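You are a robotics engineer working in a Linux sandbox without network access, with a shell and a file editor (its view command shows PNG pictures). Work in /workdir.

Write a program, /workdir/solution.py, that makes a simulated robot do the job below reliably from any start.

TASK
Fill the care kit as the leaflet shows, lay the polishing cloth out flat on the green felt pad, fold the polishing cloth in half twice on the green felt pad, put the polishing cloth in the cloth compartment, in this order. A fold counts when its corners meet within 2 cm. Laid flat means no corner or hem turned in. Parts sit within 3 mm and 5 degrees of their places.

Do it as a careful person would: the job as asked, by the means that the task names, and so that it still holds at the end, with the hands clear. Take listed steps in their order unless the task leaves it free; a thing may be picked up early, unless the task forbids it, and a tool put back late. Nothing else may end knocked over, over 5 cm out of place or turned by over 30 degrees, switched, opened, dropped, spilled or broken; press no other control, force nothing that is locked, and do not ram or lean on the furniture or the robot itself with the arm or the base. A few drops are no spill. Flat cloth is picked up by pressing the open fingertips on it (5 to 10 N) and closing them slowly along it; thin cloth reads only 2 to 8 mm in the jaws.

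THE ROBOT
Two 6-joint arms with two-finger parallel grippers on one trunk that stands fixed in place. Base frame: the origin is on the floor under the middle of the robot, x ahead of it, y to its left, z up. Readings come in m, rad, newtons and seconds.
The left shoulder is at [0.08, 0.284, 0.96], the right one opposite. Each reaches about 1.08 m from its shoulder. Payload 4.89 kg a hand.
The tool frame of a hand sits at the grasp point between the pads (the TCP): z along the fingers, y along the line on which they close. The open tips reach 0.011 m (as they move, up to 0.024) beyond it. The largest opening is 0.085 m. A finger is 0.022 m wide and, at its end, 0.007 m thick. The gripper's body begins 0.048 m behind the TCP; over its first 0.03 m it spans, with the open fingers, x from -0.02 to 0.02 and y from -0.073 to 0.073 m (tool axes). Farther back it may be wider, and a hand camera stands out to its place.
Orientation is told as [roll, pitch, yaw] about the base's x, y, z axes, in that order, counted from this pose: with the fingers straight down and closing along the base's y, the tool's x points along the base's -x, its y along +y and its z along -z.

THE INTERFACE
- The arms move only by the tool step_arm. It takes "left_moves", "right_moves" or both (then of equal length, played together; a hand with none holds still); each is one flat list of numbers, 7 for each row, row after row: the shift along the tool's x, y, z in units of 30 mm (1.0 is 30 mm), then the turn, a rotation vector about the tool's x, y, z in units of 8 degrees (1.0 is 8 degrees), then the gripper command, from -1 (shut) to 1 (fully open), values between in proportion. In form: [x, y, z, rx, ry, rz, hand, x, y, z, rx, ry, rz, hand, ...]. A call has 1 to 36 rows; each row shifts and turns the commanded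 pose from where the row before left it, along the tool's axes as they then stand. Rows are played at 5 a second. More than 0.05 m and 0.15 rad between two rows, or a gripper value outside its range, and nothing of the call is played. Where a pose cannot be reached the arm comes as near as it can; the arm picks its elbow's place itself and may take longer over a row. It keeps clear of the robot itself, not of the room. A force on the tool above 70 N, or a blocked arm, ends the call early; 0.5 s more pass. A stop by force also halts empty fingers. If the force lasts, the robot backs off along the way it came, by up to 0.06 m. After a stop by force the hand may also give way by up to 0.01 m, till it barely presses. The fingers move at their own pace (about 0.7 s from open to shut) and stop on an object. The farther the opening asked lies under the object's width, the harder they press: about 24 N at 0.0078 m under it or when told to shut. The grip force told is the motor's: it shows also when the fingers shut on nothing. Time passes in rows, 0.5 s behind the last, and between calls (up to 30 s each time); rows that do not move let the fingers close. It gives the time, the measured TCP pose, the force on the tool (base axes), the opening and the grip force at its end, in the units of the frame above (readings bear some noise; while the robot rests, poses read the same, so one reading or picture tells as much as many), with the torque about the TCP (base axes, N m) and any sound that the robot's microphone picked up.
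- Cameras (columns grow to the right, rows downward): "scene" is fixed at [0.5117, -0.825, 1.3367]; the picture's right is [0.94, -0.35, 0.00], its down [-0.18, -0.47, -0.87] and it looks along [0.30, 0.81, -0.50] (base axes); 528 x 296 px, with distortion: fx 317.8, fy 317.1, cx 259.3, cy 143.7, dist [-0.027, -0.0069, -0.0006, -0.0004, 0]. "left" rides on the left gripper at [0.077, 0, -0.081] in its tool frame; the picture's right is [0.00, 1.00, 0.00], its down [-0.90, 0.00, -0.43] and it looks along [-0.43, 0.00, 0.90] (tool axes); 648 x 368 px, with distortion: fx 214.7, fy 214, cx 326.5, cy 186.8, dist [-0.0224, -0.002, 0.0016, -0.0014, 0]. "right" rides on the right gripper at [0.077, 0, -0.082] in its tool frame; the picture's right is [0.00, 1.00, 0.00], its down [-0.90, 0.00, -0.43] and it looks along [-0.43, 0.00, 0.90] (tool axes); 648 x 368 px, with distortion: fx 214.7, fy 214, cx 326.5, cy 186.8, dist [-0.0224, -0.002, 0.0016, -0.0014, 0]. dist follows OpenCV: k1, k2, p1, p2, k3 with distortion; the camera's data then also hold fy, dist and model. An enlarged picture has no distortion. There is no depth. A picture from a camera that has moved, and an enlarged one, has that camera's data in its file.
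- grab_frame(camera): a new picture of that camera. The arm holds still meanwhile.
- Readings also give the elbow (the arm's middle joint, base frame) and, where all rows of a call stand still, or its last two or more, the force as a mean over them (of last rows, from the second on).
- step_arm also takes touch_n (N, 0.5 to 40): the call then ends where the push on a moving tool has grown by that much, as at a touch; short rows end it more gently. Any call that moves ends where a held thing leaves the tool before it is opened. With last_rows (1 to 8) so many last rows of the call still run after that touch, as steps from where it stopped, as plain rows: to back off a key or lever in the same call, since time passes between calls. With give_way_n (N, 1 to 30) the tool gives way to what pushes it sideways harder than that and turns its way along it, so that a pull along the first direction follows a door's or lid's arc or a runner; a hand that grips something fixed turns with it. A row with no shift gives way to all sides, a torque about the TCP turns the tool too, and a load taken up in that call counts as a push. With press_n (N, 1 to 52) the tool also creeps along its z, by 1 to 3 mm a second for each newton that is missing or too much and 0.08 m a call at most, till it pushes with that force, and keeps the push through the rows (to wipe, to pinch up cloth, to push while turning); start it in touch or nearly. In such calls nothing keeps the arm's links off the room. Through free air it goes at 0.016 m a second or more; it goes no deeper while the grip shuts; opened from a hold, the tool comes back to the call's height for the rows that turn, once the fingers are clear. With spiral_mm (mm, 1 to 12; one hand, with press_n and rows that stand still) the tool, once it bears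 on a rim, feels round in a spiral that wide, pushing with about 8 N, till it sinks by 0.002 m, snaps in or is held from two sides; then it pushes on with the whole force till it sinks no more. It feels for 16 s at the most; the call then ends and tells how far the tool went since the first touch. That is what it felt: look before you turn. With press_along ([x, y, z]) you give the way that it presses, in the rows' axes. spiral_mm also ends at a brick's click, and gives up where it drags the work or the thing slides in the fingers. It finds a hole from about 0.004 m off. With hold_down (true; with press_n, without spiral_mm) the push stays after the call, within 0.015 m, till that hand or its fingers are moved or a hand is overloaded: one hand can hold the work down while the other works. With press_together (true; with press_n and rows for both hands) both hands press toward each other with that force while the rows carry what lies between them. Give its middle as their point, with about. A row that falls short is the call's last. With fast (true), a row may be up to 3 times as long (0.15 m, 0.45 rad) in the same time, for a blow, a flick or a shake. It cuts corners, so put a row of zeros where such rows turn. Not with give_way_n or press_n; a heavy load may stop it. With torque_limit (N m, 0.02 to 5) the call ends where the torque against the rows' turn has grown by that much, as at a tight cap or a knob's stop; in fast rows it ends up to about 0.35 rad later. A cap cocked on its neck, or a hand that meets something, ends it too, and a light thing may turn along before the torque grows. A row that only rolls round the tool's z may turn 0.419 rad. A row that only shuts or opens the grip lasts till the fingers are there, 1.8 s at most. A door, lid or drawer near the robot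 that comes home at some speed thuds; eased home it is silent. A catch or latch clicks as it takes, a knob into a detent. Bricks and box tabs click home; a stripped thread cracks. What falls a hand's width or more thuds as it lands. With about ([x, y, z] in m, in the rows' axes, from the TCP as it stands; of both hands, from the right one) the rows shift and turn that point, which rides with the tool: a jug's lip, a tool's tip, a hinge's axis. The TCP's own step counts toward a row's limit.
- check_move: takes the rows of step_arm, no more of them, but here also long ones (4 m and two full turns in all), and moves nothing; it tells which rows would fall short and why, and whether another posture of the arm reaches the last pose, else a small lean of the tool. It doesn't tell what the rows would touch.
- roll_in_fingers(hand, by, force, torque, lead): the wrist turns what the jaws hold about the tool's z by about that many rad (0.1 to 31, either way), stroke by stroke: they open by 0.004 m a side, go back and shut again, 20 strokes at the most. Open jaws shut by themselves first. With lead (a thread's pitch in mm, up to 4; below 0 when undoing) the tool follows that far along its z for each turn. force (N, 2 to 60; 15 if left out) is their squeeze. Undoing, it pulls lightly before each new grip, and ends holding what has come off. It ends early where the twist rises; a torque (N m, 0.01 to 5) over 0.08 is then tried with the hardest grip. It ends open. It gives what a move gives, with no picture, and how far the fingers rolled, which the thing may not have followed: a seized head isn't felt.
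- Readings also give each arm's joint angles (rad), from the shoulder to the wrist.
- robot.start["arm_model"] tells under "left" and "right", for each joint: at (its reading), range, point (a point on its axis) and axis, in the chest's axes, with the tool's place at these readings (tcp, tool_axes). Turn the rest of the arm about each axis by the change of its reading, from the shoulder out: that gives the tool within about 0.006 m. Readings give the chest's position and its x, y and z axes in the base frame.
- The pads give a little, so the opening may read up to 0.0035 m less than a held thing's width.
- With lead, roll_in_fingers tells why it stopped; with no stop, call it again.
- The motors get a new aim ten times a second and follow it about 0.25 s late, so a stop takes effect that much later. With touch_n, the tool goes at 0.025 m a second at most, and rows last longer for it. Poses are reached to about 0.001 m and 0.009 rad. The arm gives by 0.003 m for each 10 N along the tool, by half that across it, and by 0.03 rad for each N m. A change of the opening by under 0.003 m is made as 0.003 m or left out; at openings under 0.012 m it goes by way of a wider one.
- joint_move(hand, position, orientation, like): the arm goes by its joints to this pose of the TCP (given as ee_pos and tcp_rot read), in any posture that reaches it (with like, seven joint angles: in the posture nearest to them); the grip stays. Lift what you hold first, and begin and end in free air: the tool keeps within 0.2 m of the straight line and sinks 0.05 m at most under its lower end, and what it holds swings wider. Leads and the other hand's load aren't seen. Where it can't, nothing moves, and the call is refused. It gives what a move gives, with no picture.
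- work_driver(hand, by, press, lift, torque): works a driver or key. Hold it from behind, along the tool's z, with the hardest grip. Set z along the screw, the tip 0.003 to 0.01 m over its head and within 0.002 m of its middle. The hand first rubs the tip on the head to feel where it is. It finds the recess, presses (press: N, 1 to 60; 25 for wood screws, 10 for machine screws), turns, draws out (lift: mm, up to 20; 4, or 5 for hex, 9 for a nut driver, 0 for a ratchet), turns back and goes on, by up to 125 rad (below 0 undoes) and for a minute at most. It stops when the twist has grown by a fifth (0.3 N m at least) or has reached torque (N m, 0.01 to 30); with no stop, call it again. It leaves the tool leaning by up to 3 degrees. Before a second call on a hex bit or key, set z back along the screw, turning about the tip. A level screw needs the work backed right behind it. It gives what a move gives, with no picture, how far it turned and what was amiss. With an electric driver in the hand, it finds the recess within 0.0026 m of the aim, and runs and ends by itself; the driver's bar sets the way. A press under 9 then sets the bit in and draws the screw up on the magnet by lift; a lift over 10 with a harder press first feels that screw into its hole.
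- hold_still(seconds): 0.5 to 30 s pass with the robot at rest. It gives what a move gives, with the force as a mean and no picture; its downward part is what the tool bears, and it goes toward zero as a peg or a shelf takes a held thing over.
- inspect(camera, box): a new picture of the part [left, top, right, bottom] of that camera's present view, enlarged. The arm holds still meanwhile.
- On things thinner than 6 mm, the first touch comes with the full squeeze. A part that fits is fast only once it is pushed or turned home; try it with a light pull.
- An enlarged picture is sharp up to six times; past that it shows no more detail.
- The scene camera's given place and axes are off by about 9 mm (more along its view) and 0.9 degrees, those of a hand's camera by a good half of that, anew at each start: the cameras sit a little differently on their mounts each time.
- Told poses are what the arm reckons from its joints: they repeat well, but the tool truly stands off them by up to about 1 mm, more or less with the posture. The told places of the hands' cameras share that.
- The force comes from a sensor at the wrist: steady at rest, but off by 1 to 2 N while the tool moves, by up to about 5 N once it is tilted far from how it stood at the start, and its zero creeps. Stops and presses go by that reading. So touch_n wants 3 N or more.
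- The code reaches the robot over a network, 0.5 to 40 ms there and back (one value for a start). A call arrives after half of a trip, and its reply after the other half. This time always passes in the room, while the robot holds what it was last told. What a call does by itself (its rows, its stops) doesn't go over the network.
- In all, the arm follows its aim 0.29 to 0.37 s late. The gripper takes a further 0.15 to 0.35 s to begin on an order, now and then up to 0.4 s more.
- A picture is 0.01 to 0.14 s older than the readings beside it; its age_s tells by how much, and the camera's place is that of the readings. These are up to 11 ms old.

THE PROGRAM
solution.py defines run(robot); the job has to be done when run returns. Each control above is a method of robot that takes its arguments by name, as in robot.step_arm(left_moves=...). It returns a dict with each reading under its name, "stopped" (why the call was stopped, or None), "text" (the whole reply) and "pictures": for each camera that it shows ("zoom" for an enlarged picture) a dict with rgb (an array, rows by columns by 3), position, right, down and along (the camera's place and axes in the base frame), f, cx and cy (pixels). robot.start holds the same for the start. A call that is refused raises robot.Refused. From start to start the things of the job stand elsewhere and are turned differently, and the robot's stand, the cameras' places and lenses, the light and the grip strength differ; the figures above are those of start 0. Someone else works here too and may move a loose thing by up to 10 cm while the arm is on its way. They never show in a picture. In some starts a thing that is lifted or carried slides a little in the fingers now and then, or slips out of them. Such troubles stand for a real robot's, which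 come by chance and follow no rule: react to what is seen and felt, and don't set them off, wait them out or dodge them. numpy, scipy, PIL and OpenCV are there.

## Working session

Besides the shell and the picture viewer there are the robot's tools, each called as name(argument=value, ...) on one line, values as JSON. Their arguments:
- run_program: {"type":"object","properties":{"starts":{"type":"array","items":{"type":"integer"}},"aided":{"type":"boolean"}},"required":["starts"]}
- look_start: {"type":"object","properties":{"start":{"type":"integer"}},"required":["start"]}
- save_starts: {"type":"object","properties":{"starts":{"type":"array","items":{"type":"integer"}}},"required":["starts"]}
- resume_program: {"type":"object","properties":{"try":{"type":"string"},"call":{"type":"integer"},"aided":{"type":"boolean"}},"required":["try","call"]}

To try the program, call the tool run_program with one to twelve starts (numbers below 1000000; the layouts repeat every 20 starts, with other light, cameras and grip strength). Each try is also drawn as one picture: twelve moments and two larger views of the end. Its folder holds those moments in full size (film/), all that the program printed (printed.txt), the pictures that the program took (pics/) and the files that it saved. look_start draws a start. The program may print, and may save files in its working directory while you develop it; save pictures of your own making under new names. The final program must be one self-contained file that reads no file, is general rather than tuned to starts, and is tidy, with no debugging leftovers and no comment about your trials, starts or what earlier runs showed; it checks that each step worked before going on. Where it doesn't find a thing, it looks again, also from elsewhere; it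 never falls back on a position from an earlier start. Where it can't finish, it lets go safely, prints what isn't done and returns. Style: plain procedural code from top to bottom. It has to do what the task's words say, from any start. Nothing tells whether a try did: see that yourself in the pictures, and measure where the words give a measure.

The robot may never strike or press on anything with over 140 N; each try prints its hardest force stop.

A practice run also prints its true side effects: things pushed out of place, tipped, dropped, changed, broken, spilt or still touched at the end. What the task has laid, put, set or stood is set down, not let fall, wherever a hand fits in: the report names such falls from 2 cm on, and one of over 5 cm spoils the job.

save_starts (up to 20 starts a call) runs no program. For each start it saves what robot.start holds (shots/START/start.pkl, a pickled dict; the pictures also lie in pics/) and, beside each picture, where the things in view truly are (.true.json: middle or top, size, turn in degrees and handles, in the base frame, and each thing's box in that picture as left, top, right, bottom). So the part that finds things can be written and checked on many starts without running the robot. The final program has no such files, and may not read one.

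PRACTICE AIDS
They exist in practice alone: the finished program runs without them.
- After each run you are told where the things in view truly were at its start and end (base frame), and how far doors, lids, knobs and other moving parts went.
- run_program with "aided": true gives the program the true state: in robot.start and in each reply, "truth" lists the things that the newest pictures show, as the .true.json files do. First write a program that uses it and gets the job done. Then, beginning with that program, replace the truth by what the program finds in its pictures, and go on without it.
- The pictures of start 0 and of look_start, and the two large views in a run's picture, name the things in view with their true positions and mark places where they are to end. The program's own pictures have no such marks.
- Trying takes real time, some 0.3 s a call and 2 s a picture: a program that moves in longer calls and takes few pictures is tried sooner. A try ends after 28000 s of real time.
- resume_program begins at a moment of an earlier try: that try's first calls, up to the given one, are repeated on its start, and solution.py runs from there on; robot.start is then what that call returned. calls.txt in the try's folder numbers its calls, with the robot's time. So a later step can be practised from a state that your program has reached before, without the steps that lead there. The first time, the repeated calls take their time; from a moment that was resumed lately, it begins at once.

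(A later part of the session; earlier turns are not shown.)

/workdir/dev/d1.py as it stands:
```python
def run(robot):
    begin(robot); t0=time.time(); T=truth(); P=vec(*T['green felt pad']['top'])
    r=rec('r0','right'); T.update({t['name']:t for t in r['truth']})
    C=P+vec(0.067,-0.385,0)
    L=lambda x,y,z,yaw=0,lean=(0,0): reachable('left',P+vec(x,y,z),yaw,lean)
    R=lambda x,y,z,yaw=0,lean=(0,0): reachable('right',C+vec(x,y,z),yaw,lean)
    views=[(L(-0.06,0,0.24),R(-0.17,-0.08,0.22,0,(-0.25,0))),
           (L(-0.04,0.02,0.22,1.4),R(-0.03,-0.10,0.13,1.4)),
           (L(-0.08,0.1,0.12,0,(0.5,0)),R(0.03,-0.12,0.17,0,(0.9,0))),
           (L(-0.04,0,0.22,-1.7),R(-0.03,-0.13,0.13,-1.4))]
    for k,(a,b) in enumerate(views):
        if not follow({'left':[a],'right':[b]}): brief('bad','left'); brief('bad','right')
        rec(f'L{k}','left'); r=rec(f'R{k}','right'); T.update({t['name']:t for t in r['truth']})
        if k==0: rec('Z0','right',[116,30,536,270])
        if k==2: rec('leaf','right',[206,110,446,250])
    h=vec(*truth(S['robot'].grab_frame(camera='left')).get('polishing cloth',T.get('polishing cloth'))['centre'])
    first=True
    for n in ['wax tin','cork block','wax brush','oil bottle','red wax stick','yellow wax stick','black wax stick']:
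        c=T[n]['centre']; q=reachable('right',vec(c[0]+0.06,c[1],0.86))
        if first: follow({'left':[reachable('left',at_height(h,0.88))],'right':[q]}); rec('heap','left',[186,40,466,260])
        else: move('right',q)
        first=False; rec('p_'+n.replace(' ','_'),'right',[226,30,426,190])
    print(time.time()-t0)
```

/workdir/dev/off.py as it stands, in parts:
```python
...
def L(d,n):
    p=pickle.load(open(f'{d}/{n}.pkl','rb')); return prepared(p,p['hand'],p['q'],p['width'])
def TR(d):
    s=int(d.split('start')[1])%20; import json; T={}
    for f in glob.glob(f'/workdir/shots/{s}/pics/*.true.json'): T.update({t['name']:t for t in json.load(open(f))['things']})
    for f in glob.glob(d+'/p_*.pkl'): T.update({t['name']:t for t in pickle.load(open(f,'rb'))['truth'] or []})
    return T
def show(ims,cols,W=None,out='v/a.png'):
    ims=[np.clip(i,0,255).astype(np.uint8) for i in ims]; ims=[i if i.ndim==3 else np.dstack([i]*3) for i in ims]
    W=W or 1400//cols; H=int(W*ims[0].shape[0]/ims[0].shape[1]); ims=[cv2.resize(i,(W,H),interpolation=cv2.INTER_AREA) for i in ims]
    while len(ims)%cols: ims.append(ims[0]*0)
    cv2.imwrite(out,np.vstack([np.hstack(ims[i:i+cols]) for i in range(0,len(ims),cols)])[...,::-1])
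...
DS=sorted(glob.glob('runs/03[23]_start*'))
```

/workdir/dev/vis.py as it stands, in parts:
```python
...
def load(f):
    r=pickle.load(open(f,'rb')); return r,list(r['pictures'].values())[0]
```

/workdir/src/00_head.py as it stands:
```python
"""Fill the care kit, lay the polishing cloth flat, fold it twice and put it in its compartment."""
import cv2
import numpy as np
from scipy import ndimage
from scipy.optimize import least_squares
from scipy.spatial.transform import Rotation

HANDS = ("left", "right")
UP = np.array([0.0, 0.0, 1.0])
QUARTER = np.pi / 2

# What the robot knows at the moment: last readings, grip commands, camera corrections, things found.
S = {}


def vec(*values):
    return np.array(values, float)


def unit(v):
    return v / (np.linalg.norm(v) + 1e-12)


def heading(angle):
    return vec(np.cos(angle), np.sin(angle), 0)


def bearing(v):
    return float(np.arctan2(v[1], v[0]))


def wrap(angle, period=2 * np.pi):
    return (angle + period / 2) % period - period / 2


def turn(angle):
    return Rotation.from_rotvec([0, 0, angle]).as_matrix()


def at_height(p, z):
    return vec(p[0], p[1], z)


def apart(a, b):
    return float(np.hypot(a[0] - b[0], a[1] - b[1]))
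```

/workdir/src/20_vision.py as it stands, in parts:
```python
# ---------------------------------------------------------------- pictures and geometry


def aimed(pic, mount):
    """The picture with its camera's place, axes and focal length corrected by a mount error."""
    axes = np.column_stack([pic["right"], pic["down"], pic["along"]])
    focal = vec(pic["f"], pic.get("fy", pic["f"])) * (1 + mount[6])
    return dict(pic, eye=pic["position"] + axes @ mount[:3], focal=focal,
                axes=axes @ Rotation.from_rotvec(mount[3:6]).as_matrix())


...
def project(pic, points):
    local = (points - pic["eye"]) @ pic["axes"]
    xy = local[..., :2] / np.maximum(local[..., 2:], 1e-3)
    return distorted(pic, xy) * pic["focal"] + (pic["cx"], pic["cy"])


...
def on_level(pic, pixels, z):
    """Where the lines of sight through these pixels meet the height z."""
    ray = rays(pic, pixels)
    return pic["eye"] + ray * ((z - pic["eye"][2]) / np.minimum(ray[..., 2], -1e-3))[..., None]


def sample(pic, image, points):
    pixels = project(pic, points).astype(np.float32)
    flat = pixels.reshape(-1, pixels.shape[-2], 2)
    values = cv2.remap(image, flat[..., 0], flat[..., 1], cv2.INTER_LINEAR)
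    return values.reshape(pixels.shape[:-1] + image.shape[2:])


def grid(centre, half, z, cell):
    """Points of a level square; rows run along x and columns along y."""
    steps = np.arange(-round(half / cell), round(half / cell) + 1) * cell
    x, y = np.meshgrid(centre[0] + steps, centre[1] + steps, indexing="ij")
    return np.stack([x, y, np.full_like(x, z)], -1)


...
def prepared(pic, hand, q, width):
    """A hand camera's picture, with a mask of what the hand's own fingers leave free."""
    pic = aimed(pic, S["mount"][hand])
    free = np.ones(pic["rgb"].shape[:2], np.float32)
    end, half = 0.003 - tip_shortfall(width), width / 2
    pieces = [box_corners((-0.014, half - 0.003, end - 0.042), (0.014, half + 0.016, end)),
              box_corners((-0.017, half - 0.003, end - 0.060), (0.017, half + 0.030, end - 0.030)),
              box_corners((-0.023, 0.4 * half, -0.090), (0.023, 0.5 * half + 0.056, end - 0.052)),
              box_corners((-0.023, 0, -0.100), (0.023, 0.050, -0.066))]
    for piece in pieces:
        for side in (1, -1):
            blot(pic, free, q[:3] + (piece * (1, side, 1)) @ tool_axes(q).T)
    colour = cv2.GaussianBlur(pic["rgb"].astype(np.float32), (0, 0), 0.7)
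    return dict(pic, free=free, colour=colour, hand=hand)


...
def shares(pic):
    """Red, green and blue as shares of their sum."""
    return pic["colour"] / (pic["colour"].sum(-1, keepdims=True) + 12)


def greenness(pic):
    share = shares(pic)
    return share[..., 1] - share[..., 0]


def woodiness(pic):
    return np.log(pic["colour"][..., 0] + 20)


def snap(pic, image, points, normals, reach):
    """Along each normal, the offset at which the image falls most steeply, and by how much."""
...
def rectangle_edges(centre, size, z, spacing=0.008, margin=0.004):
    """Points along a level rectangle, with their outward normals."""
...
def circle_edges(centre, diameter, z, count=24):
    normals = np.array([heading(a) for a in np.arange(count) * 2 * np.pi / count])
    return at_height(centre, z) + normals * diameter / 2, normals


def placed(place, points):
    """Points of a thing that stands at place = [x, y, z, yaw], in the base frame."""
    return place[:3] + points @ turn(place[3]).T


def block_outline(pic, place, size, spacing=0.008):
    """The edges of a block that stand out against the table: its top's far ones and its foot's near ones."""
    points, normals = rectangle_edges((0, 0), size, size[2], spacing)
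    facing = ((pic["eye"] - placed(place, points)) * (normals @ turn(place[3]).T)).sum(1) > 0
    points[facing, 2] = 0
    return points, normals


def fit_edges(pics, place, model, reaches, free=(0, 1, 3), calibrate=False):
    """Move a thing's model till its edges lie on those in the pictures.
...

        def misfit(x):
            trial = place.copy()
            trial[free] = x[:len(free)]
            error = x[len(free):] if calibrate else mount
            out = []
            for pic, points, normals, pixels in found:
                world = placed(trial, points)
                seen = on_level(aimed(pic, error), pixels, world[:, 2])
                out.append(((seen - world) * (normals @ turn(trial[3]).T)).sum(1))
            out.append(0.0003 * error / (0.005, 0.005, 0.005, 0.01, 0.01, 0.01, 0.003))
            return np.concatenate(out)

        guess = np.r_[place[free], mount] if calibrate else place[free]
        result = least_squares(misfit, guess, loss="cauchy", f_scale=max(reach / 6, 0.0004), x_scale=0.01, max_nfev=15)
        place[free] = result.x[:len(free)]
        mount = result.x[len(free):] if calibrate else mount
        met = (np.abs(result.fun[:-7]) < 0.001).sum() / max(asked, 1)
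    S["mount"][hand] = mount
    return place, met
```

View /workdir/v/a.png

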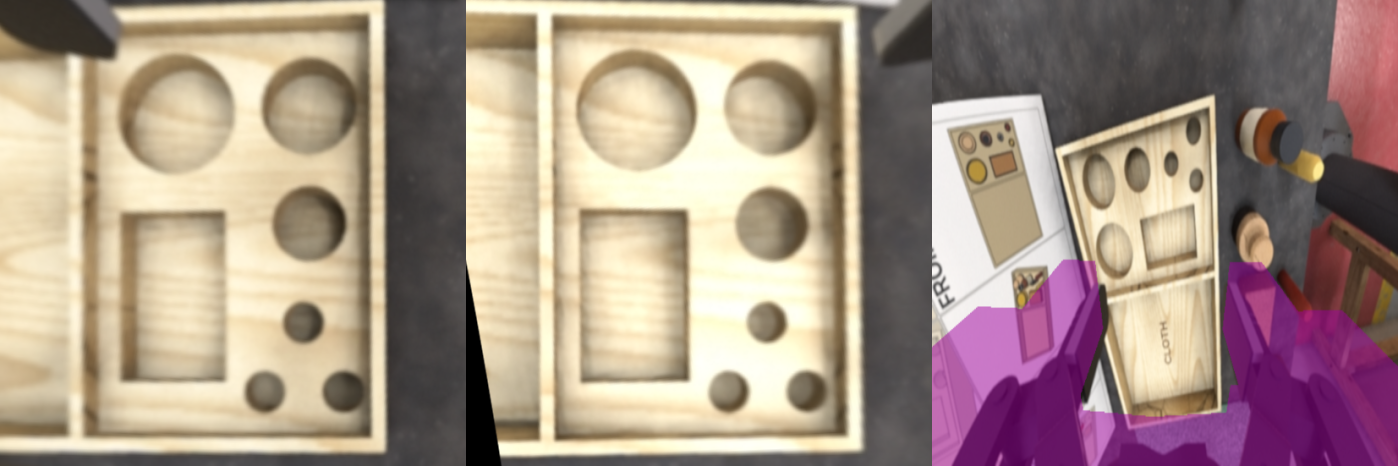

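```bash
cd /workdir && python - <<'E'
s=open('src/20_vision.py').read()
a=s.index('        def misfit(x):'); b=s.index('    S["mount"][hand] = mount')
s=s[:a]+'''        def misfit(x):
            trial = place.copy()
            trial[free] = x[:len(free)]
            out = []
            for pic, points, normals, pixels in found:
                world = placed(trial, points)
                seen = on_level(aimed(pic, x[len(free):] if calibrate else mount), pixels, world[:, 2])
                out.append(((seen - world) * (normals @ turn(trial[3]).T)).sum(1))
            return np.concatenate(out)

        x = np.r_[place[free], mount] if calibrate else place[free]
        prior = np.r_[np.zeros(len(free)), 0.0015 / MOUNT_SPREAD][:len(x)]
        error = misfit(x)
        slopes = np.column_stack([(misfit(x + 1e-4 * e) - error) / 1e-4 for e in np.eye(len(x))])
        change = np.zeros(len(x))
        for scale in np.geomspace(reach, max(reach / 8, 0.0005), 8):
            weight = 1 / (1 + ((error + slopes @ change) / scale) ** 2) ** 2
            normal = slopes.T @ (slopes * weight[:, None]) + np.diag(prior ** 2 + 1e-6)
            change = -np.linalg.solve(normal, slopes.T @ (weight * error) + prior ** 2 * x)
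        x = x + change
        place[free] = x[:len(free)]
        mount = x[len(free):] if calibrate else mount
        met = (np.abs(misfit(x)) < 0.0012).sum() / max(asked, 1)
'''+s[b:]
s=s.replace('''# ---------------------------------------------------------------- pictures and geometry

''','''# ---------------------------------------------------------------- pictures and geometry

# How far a hand camera may sit off its told place (m), axes (rad) and focal length (share).
MOUNT_SPREAD = vec(0.003, 0.003, 0.003, 0.006, 0.006, 0.006, 0.004)

''')
s=s.replace('''    share = shares(pic)
    return share[..., 1] - share[..., 0]
''','''    return (pic["colour"][..., 1] - pic["colour"][..., 0]) / pic["level"]
''').replace('''    return np.log(pic["colour"][..., 0] + 20)''','''    return pic["colour"][..., 0] / pic["level"]''')
s=s.replace("return dict(pic, free=free, colour=colour, hand=hand)","return dict(pic, free=free, colour=colour, level=colour.mean(), hand=hand)")
open('src/20_vision.py','w').write(s)
s=open('src/00_head.py').read().replace("from scipy.optimize import least_squares\n",""); open('src/00_head.py','w').write(s)
E
cat > dev/t1.py <<'E'
exec(open('dev/off.py').read())
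ims=[]; acc={}
for d in DS:
    T=TR(d); P=vec(*T['green felt pad']['top']); S['mount']={h:np.zeros(7) for h in HANDS}
    pics=[L(d,f'L{k}') for k in range(4)]
    m=lambda pic,pl: [(greenness(pic),*block_outline(pic,pl,(0.346,0.346,0.003)),0.08)]
    pl,met=fit_edges(pics,[P[0]+.004,P[1]-.003,0.74,0],m,[0.02,0.008,0.004],(0,1,3),True)
    print(d[-2:],'L',np.round((pl-[*P[:2],0.74,0])*1000,1),round(met,2),np.round(S['mount']['left']*1000,1),end=' ')
    C=P+vec(0.067,-0.385,0); pics=[L(d,f'R{k}') for k in range(4)]
    m=lambda pic,pl: [(woodiness(pic),*block_outline(pic,pl,(0.202,0.342,0.034)),0.2)]
    pl,met=fit_edges(pics,[C[0]+.004,C[1]-.003,0.74,0],m,[0.016,0.008,0.004,0.003],(0,1,3),True)
    print('R',np.round((pl-[*C[:2],0.74,0])*1000,1),round(met,2),np.round(S['mount']['right']*1000,1))
    for z in (0.018,0.020,0.022,0.024):
      for n in ('R1','R3'):
        p=L(d,n); g=placed(pl,grid([0,-0.1],0.11,z,0.0004)); acc.setdefault((z,n),[]).append(sample(p,p['colour'],g)[::-1,::-1])
    pickle.dump((pl,S['mount']),open(d+'/cal.pk','wb'))
for z in (0.018,0.020,0.022,0.024):
    a,b=[np.mean(acc[z,n],0).mean(-1) for n in ('R1','R3')]; ims.append(np.dstack([a,b,b]))
show(ims,2,551)
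E
python dev/t1.py
```

```text
20 L [-1.1 -0.6  0.  11. ] 0.91 [-1.3  0.8  7.1  5.4  5.4 -1.3  4.8] R [-0.8 -0.3  0.  -0.2] 0.92 [1.2 2.9 2.4 4.  2.1 3.6 3. ]
21 L [-1.3  0.8  0.   7.9] 0.91 [  0.6  -1.2   0.9  -0.7  -3.4 -10.9   1.1] R [ 0.5 -1.6  0.  -1.5] 0.95 [ 2.6 -0.7 10.4 -8.7 -0.4  3.4  3. ]
24 L [-0.6  0.1  0.   5.5] 0.91 [-3.6 -2.2 -2.8 -6.1  6.1 -4.4 -2.3] R [-0.9 -0.3  0.  -1. ] 0.93 [ 0.4  0.1 -1.8  0.6 -0.8 -7.4  0.3]
25 L [-0.1 -0.5  0.   5.9] 0.93 [ -0.9  -3.   -0.2  -3.6   2.3 -16.4  -0.8] R [0.  0.1 0.  0.6] 0.95 [ 0.3  3.2 -5.6  2.8  1.7 -2.3 -2. ]
26 L [-1.  -0.8  0.  10.7] 0.93 [-1.1 -1.4  7.1 -3.3  0.1 -5.3  3.5] R [-1.   0.6  0.   1.6] 0.93 [ 4.2  4.1 -1.2  7.7  4.5  6.2  1.1]
27 L [ 0.  -0.3  0.   5.6] 0.91 [  3.   -0.    4.7 -14.5   8.   -0.8   1.1] R [ 0.4 -0.7  0.  -0.6] 0.96 [-1.  -6.6 -3.3  2.8  6.3 -3.3 -1.4]
28 L [0.9 0.9 0.  8.7] 0.93 [ 1.7 -1.1 -6.   1.8  0.3 -1.  -3. ] R [-0.2 -0.9  0.   1.1] 0.92 [ 7.4  0.4  4.4 -8.8  0.7 -4.4  1.8]
29 L [-0.8 -1.   0.   6. ] 0.87 [-1.4  1.8  2.8  1.   3.4 -3.6  2.4] R [-1.2 -0.8  0.   1.5] 0.94 [ 3.2  3.6 -1.7 -5.2  2.1 -2.9  0.1]
30 L [-0.5  1.   0.  10.5] 0.93 [-0.9 -0.7 -0.7 -3.6  3.7 -5.4 -0.5] R [-0.6 -0.1  0.   0.7] 0.91 [-2.3  1.1  3.1  5.   6.4  1.7  2.2]
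31 L [0.8 0.6 0.  9.3] 0.9 [ 2.4  0.  -0.9  6.  -3.  -7.   0.8] R [ 0.7 -1.1  0.   0.7] 0.96 [-0.4  0.3 14.9 -2.7 -7.4  6.1  4.6]
32 L [-0.7 -0.1  0.   8.7] 0.9 [  3.5   2.3   3.1   0.7   6.4 -14.4   2.7] R [-0.9 -1.2  0.   2.2] 0.92 [-1.6  3.2 -8.1  3.1  4.  -1.4 -2.6]
33 L [-0.7  0.5  0.   8.7] 0.91 [ 1.9  2.5 -9.1  1.  11.4 -9.3 -4.3] R [-0.1 -0.1  0.   1.1] 0.96 [-1.4  0.7  6.9 -1.7  3.8  3.7  2.7]
```

View /workdir/v/a.png

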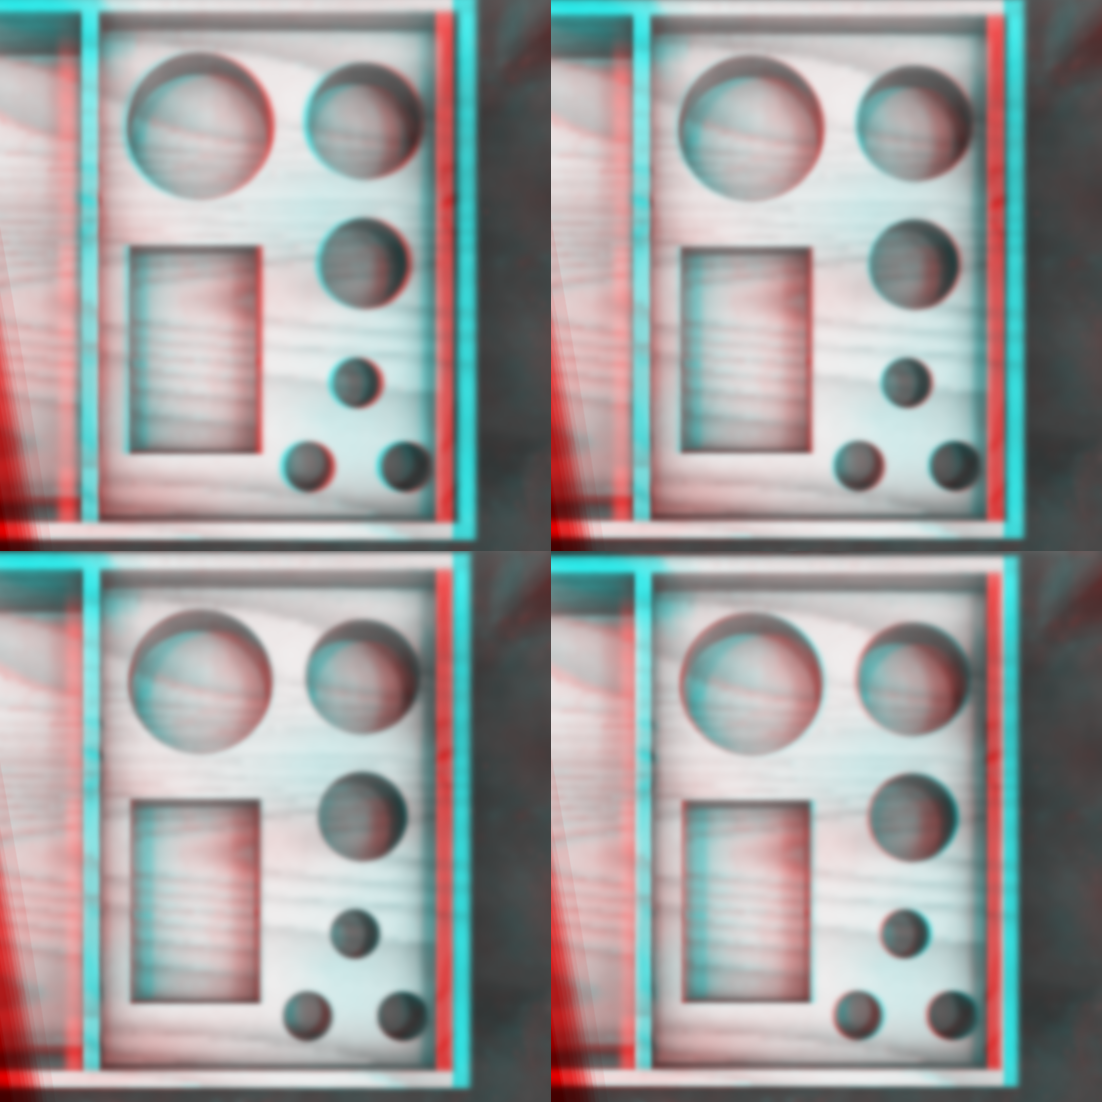

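```bash
cd /workdir && sed -i 's/MOUNT_SPREAD = vec(0.003, 0.003, 0.003, 0.006, 0.006, 0.006, 0.004)/MOUNT_SPREAD = vec(0.003, 0.003, 0.008, 0.006, 0.006, 0.006, 0.004)/' src/20_vision.py && cat > dev/t2.py <<'E'
exec(open('dev/off.py').read())
PK={'tin':(0.058,-0.070,0.058),'brush':(0.060,-0.135,0.046),'bottle':(0.004,-0.135,0.036),'black':(-0.043,-0.132,0.020),'yellow':(-0.076,-0.113,0.02),'red':(-0.076,-0.151,0.02)}
res={}
def model(pic,pl):
    w=woodiness(pic); out=[(w,*block_outline(pic,pl,(0.202,0.342,0.034)),0.2)]
    for k,(x,y,dd) in PK.items(): out.append((-w,*circle_edges((x,y),dd,0.022),0.06))
    out.append((-w,*rectangle_edges((-0.030,-0.068),(0.082,0.052),0.022),0.06))
    return out
for d in DS:
    T=TR(d); P=vec(*T['green felt pad']['top']); C=P+vec(0.067,-0.385,0)
    pl,S['mount']=pickle.load(open(d+'/cal.pk','rb'))
    pics=[L(d,f'R{k}') for k in range(4)]
    pl,met=fit_edges(pics,pl,model,[0.003,0.003],(0,1,3),True)
    print(d[-2:],np.round((pl-[*C[:2],0.74,0])*1000,1),round(met,2),np.round(S['mount']['right']*1000,1))
    pickle.dump((pl,S['mount']),open(d+'/cal.pk','wb'))
    for n in ('R1','R3','R0'):
        p=L(d,n)
        for k,(x,y,dd) in list(PK.items())+[('cork',(-0.030,-0.068,0))]:
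            pts,nr=circle_edges((x,y),dd,0.022,48) if dd else rectangle_edges((x,y),(0.082,0.052),0.022,0.004)
            off,fall=snap(p,-woodiness(p),placed(pl,pts),nr@turn(pl[3]).T,0.003); g=fall>0.06
            if g.sum()<20: continue
            A=np.c_[nr[:,:2],np.ones(len(nr))][g]; b=off[g]; w=np.ones(len(b))
            for i in range(5): s=np.linalg.lstsq(A*w[:,None],b*w,rcond=None)[0]; w=1/(1+((A@s-b)/0.0004)**2)
            res.setdefault((k,n),[]).append([x+s[0],y+s[1],dd+2*s[2]])
for k,v in sorted(res.items()): print(k,np.round(np.mean(v,0)*1000,1),np.round(np.std(v,0)*1000,2),len(v))
# parts from above with calibration
for n,name,z,dd in [('wax_tin','wax tin',0.031,0.056),('red_wax_stick','red wax stick',0.05,0.018)]:
  for d in DS:
    T=TR(d); pl,S['mount']=pickle.load(open(d+'/cal.pk','rb')); p=L(d,'p_'+n); c=T[name]['centre']
    q,met=fit_edges([p],[c[0],c[1],0.74,0],lambda pic,pl:[(woodiness(pic),*circle_edges((0,0),dd,z),0.1)],[0.005,0.003],(0,1))
    print(np.round((q[:2]-c[:2])*1000,1),round(met,1),end=' ')
  print()
d=DS[0]; T=TR(d); pl,S['mount']=pickle.load(open(d+'/cal.pk','rb'))
# side elevations of the parts
ims=[]
for name in ['wax tin','wax brush','oil bottle','red wax stick','yellow wax stick']:
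    c=vec(*T[name]['centre']); best=None
    for d2 in DS:
      T2=TR(d2); c=vec(*T2[name]['centre']); pl,S['mount']=pickle.load(open(d2+'/cal.pk','rb'))
      for f in glob.glob(d2+'/p_*.pkl'):
        p=pickle.load(open(f,'rb')); a=aimed(p,S['mount']['right']); uv=project(a,np.array([at_height(c,0.74),at_height(c,0.84)]))
        if (uv>30).all() and (uv<np.array(p['rgb'].shape[1::-1])-30).all():
            sc=apart(a['eye'],c)
            if best is None or sc>best[0]: best=(sc,a,c)
    sc,a,c=best; side=heading(bearing(c-a['eye'])-QUARTER)
    g=at_height(c,0.74)+side*np.linspace(-0.04,0.04,321)[None,:,None]+UP*np.linspace(0.11,-0.02,521)[:,None,None]
    im=sample(a,a['rgb'],g).copy(); im[::40,:6]=255; im[440]=255; im[:6,::40]=255; ims.append(im); print(name,sc,a['eye'][2])
show(ims,5,280)
E
python dev/t2.py
```

```text
20 [-0.8 -0.2  0.  -0. ] 0.97 [1.3 3.1 2.4 4.2 1.6 3.3 1.8]
21 [ 0.5 -1.4  0.  -1.8] 0.98 [  2.8  -0.9  10.9 -10.3  -0.9   3.   -0.2]
24 [-0.9 -0.3  0.  -0.4] 0.97 [ 0.7  0.3 -2.1 -0.1 -1.9 -8.5  0.2]
25 [-0.   0.   0.   1.5] 0.98 [ 0.5  3.8 -6.7  4.   1.2 -3.7  1.1]
26 [-1.2  0.7  0.   2.4] 0.98 [ 4.4  4.2 -1.4  8.2  3.9  4.4  1.3]
27 [ 0.4 -0.8  0.   1. ] 0.98 [-0.5 -5.9 -3.9  2.8  4.4 -5.3  0.1]
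28 [-0.1 -0.9  0.   1. ] 0.97 [  7.8   0.1   4.5 -10.4  -0.5  -5.3   0.3]
29 [-1.1 -0.7  0.   1.2] 0.97 [ 3.5  3.3 -2.2 -7.4  1.4 -3.5  0.2]
30 [-0.5 -0.   0.   0.7] 0.97 [-2.1  1.4  3.3  4.9  5.5  1.2 -0. ]
31 [ 0.7 -1.1  0.   0.5] 0.97 [-0.3  0.3 16.  -2.6 -8.   6.2 -0.5]
32 [-1.1 -0.9  0.   2.6] 0.98 [-1.8  2.6 -9.1  1.2  4.9 -1.3  0.6]
33 [-0.2 -0.1  0.   1.3] 0.98 [-1.3  0.7  7.3 -1.7  3.6  2.9  1. ]
('black', 'R0') [ -43.  -132.1   19.2] [0.09 0.12 0.26] 12
('black', 'R1') [ -43.  -131.8   19.8] [0.1  0.14 0.18] 12
('black', 'R3') [ -43.  -131.9   19.7] [0.07 0.08 0.24] 12
('bottle', 'R0') [   3.9 -135.1   35.6] [0.08 0.15 0.23] 12
('bottle', 'R1') [   3.9 -134.8   35.8] [0.04 0.11 0.18] 12
('bottle', 'R3') [   4.  -134.9   35.8] [0.04 0.1  0.21] 12
('brush', 'R0') [  60.  -134.9   45.9] [0.18 0.09 0.23] 6
('brush', 'R1') [  59.8 -134.9   45.9] [0.19 0.09 0.19] 12
('brush', 'R3') [  59.9 -134.8   45.8] [0.08 0.17 0.18] 12
('cork', 'R0') [-29.9 -68.1   0.5] [0.38 0.21 0.3 ] 12
('cork', 'R1') [-30.  -68.3   0.2] [0.1  0.1  0.12] 12
('cork', 'R3') [-29.9 -68.    0.2] [0.05 0.09 0.13] 12
('red', 'R0') [ -76.1 -151.1   19.2] [0.14 0.13 0.3 ] 12
('red', 'R1') [ -75.8 -150.8   19.8] [0.16 0.21 0.2 ] 12
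('red', 'R3') [ -75.9 -150.9   19.7] [0.07 0.05 0.21] 12
('tin', 'R0') [ 57.9 -69.9  58. ] [0.14 0.1  0.15] 6
('tin', 'R1') [ 57.8 -70.2  57.7] [0.14 0.1  0.22] 12
('tin', 'R3') [ 57.8 -69.9  57.9] [0.08 0.14 0.18] 12
('yellow', 'R0') [ -76.2 -113.1   19.5] [0.13 0.12 0.21] 12
('yellow', 'R1') [ -75.8 -113.    19.8] [0.15 0.16 0.17] 12
('yellow', 'R3') [ -75.9 -112.9   19.7] [0.07 0.06 0.21] 12
[-0.4  0.4] 1.0 [ 1.3 -0.2] 1.0 [-0.8  0.1] 1.0 [0.5 0.1] 1.0 [-1.3  0.4] 1.0 [0.7 0.2] 1.0 [ 0.5 -0.8] 1.0 [-0.6 -0.7] 1.0 [0.2 0.1] 1.0 [0.7 0.2] 1.0 [-0.5  0.3] 1.0 [0.5 0.5] 1.0 
[ 0.4 -2.1] 0.5 [-1.   0.1] 0.5 [ 0.6 -0.5] 0.6 [0.5 0.2] 0.6 [-2.6  0.1] 0.6 [-1.1 -0.3] 0.8 [-1.5 -0.2] 0.6 [-0.2 -1.5] 0.6 [ 0.8 -0.3] 0.6 [ 1.1 -1.2] 0.6 [-1.2 -1.3] 0.8 [ 0.5 -0.7] 0.8 
wax tin 0.02532162138380815 0.9649376706517996
wax brush 0.0766342580533768 0.9583090936251036
oil bottle 0.08635794284980997 0.9734939644168765
red wax stick 0.09155854328376226 0.9674237184103823
yellow wax stick 0.05879454201532247 0.961785546366069
```

View /workdir/v/a.png

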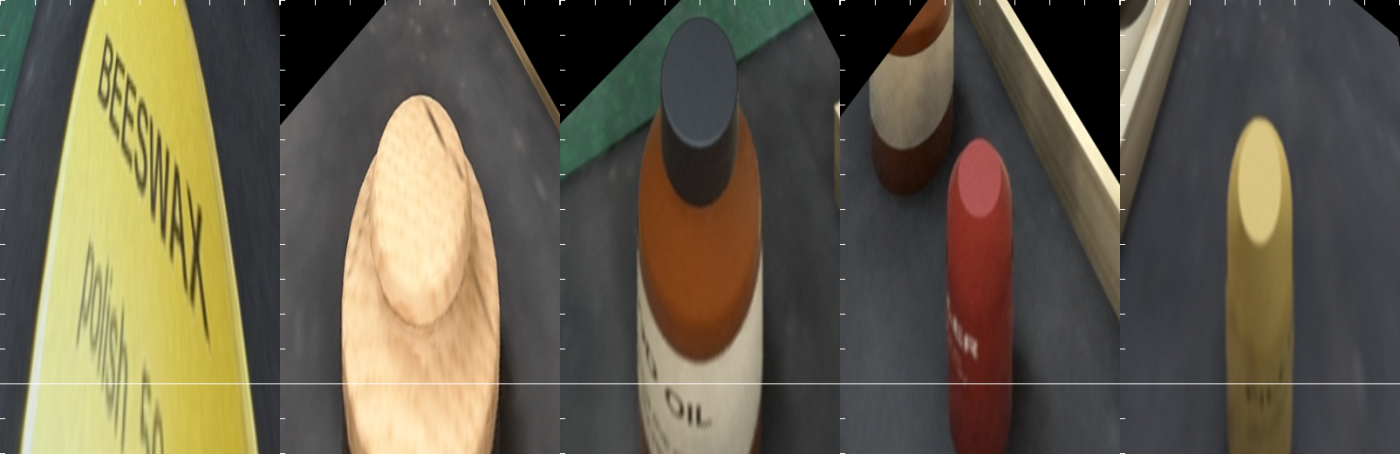

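```bash
cd /workdir
cat > dev/t3.py <<'E'
exec(open('dev/off.py').read())
import colorsys
st={}
for d in DS:
    T=TR(d); pl,S['mount']=pickle.load(open(d+'/cal.pk','rb'))
    for n in ('R0','p'):
      def col(name,z,r=0.0,pn=None):
        p=L(d,'R0' if n=='R0' else 'p_'+(pn or name).replace(' ','_')); c=T[name]['centre'] if isinstance(name,str) else name
        sh=shares(p); m=(np.ptp(sh,axis=-1)<0.07)&(p['free']>0)&(p['colour'].mean(-1)>30)&(p['colour'].mean(-1)<130); grey=np.median(p['colour'][m],0)
        pts=circle_edges(c,2*r,0.74+z)[0]; v=np.median(sample(p,p['colour'],pts[None])[0],0)/grey
        return [np.log(v[0]/v[1]),np.log(v[1]/v[2]),np.log(v.max()),grey.mean()/100]
      for k,a in dict(tin=('wax tin',0.031,0.02),cork=('cork block',0.03,0.015),brush=('wax brush',0.06,0.005),brushh=('wax brush',0.035,0.018),bottle=('oil bottle',0.062,0.015),cap=('oil bottle',0.091,0.004),red=('red wax stick',0.035,0.003),redt=('red wax stick',0.062,0.002),yel=('yellow wax stick',0.035,0.003),yelt=('yellow wax stick',0.062,0.002),blk=('black wax stick',0.035,0.003),blkt=('black wax stick',0.062,0.002),blkr=('black wax stick',0.052,0.0078)).items(): st.setdefault((k,n),[]).append(col(*a))
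      if n=='R0':
        st.setdefault(('tray',n),[]).append(col(pl[:3]+[0,-0.05,0],0.022,0.04)); st.setdefault(('floor',n),[]).append(col(pl[:3]+[-0.32,-0.05,0],0.0,0.02));st.setdefault(('pad',n),[]).append(col(pl[:3]+[-0.15,0.3,0],0.0,0.03))
for k,v in sorted(st.items()): print(k,np.round(np.min(v,0),2),np.round(np.median(v,0),2),np.round(np.max(v,0),2))
ims=[]
for name,f in [('wax brush','runs/031_start9/s1.pkl'),('oil bottle','runs/030_start9/c5.pkl'),('oil bottle','runs/026_start9/s0.pkl'),('red wax stick','runs/026_start9/s0.pkl'),('wax tin','runs/031_start9/c0.pkl')]:
    r=pickle.load(open(f,'rb')); a=aimed(r['pictures']['zoom'],np.zeros(7)); c=vec(*TR('runs/033_start29')[name]['centre']); side=heading(bearing(c-a['eye'])-QUARTER)
    g=at_height(c,0.74)+side*np.linspace(-0.04,0.04,321)[None,:,None]+UP*np.linspace(0.11,-0.02,521)[:,None,None]
    im=sample(a,a['rgb'],g).copy(); im[::40,:6]=255; im[440]=255; im[:6,::40]=255; ims.append(im)
show(ims,5,280)
E
python dev/t3.py
```

```text
('blk', 'R0') [-0.02 -0.03 -1.16  0.7 ] [ 0.06  0.05 -0.81  0.84] [0.16 0.11 0.04 0.91]
('blk', 'p') [-0.05 -0.06  0.04  0.63] [-0.04 -0.05  0.23  0.79] [-0.03 -0.04  0.29  0.85]
('blkr', 'R0') [ 0.   -0.04 -0.64  0.7 ] [ 0.04  0.02 -0.42  0.84] [ 0.06  0.15 -0.34  0.91]
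('blkr', 'p') [ 0.03  0.   -0.59  0.63] [ 0.06  0.03 -0.44  0.79] [ 0.13  0.07 -0.31  0.85]
('blkt', 'R0') [-0.05 -0.06 -0.19  0.7 ] [-0.03 -0.05  0.14  0.84] [0.01 0.01 0.24 0.91]
('blkt', 'p') [-0.05 -0.06  0.02  0.63] [-0.04 -0.05  0.23  0.79] [-0.03 -0.04  0.29  0.85]
('bottle', 'R0') [0.32 0.26 0.18 0.7 ] [0.43 0.43 0.26 0.84] [0.54 0.55 0.39 0.91]
('bottle', 'p') [0.41 0.6  0.32 0.54] [0.5  0.73 0.46 0.79] [0.64 0.94 0.56 0.85]
('brush', 'R0') [0.05 0.23 0.98 0.7 ] [0.13 0.26 1.06 0.84] [0.19 0.28 1.12 0.91]
('brush', 'p') [0.09 0.23 1.1  0.53] [0.14 0.26 1.16 0.78] [0.17 0.28 1.3  0.85]
('brushh', 'R0') [0.12 0.23 0.77 0.7 ] [0.16 0.25 0.98 0.84] [0.18 0.28 1.04 0.91]
('brushh', 'p') [0.16 0.25 0.98 0.53] [0.17 0.27 1.07 0.78] [0.2  0.28 1.17 0.85]
('cap', 'R0') [-0.08 -0.09 -0.51  0.7 ] [-0.07 -0.06  0.27  0.84] [ 0.03 -0.03  0.52  0.91]
('cap', 'p') [-0.08 -0.08  0.23  0.54] [-0.07 -0.07  0.36  0.79] [-0.06 -0.06  0.5   0.85]
('cork', 'R0') [0.22 0.33 0.79 0.7 ] [0.24 0.36 0.88 0.84] [0.25 0.38 0.95 0.91]
('cork', 'p') [0.23 0.35 1.01 0.55] [0.24 0.36 1.06 0.7 ] [0.25 0.37 1.1  0.74]
('floor', 'R0') [ 0.5  -0.08  0.84  0.7 ] [ 0.52 -0.07  0.86  0.84] [ 0.54 -0.06  0.91  0.91]
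('pad', 'R0') [-0.29  0.12  0.29  0.7 ] [-0.27  0.12  0.37  0.84] [-0.26  0.13  0.44  0.91]
('red', 'R0') [0.59 0.03 0.05 0.7 ] [0.99 0.23 0.48 0.84] [1.06 0.29 0.91 0.91]
('red', 'p') [0.63 0.03 0.85 0.54] [0.64 0.04 0.9  0.83] [0.66 0.04 1.   0.9 ]
('redt', 'R0') [ 0.55 -0.    0.72  0.7 ] [0.63 0.03 0.83 0.84] [0.71 0.07 0.91 0.91]
('redt', 'p') [0.63 0.03 0.85 0.54] [0.64 0.04 0.9  0.83] [0.66 0.04 1.   0.9 ]
('tin', 'R0') [0.   0.49 1.01 0.7 ] [0.12 0.96 1.08 0.84] [0.13 1.04 1.13 0.91]
('tin', 'p') [0.01 0.55 1.12 0.45] [0.11 0.79 1.29 0.66] [0.13 0.83 1.48 0.83]
('tray', 'R0') [0.05 0.18 0.92 0.7 ] [0.06 0.19 0.97 0.84] [0.07 0.21 1.01 0.91]
('yel', 'R0') [ 0.04  0.19 -0.4   0.7 ] [0.18 0.71 0.86 0.84] [0.21 0.76 1.07 0.91]
('yel', 'p') [-0.03  0.34  1.01  0.64] [0.08 0.43 1.17 0.81] [0.11 0.48 1.27 0.93]
('yelt', 'R0') [-0.01  0.18 -0.44  0.7 ] [0.09 0.43 1.07 0.84] [0.11 0.54 1.15 0.91]
('yelt', 'p') [-0.03  0.35  1.01  0.64] [0.08 0.43 1.17 0.81] [0.11 0.49 1.27 0.93]
```

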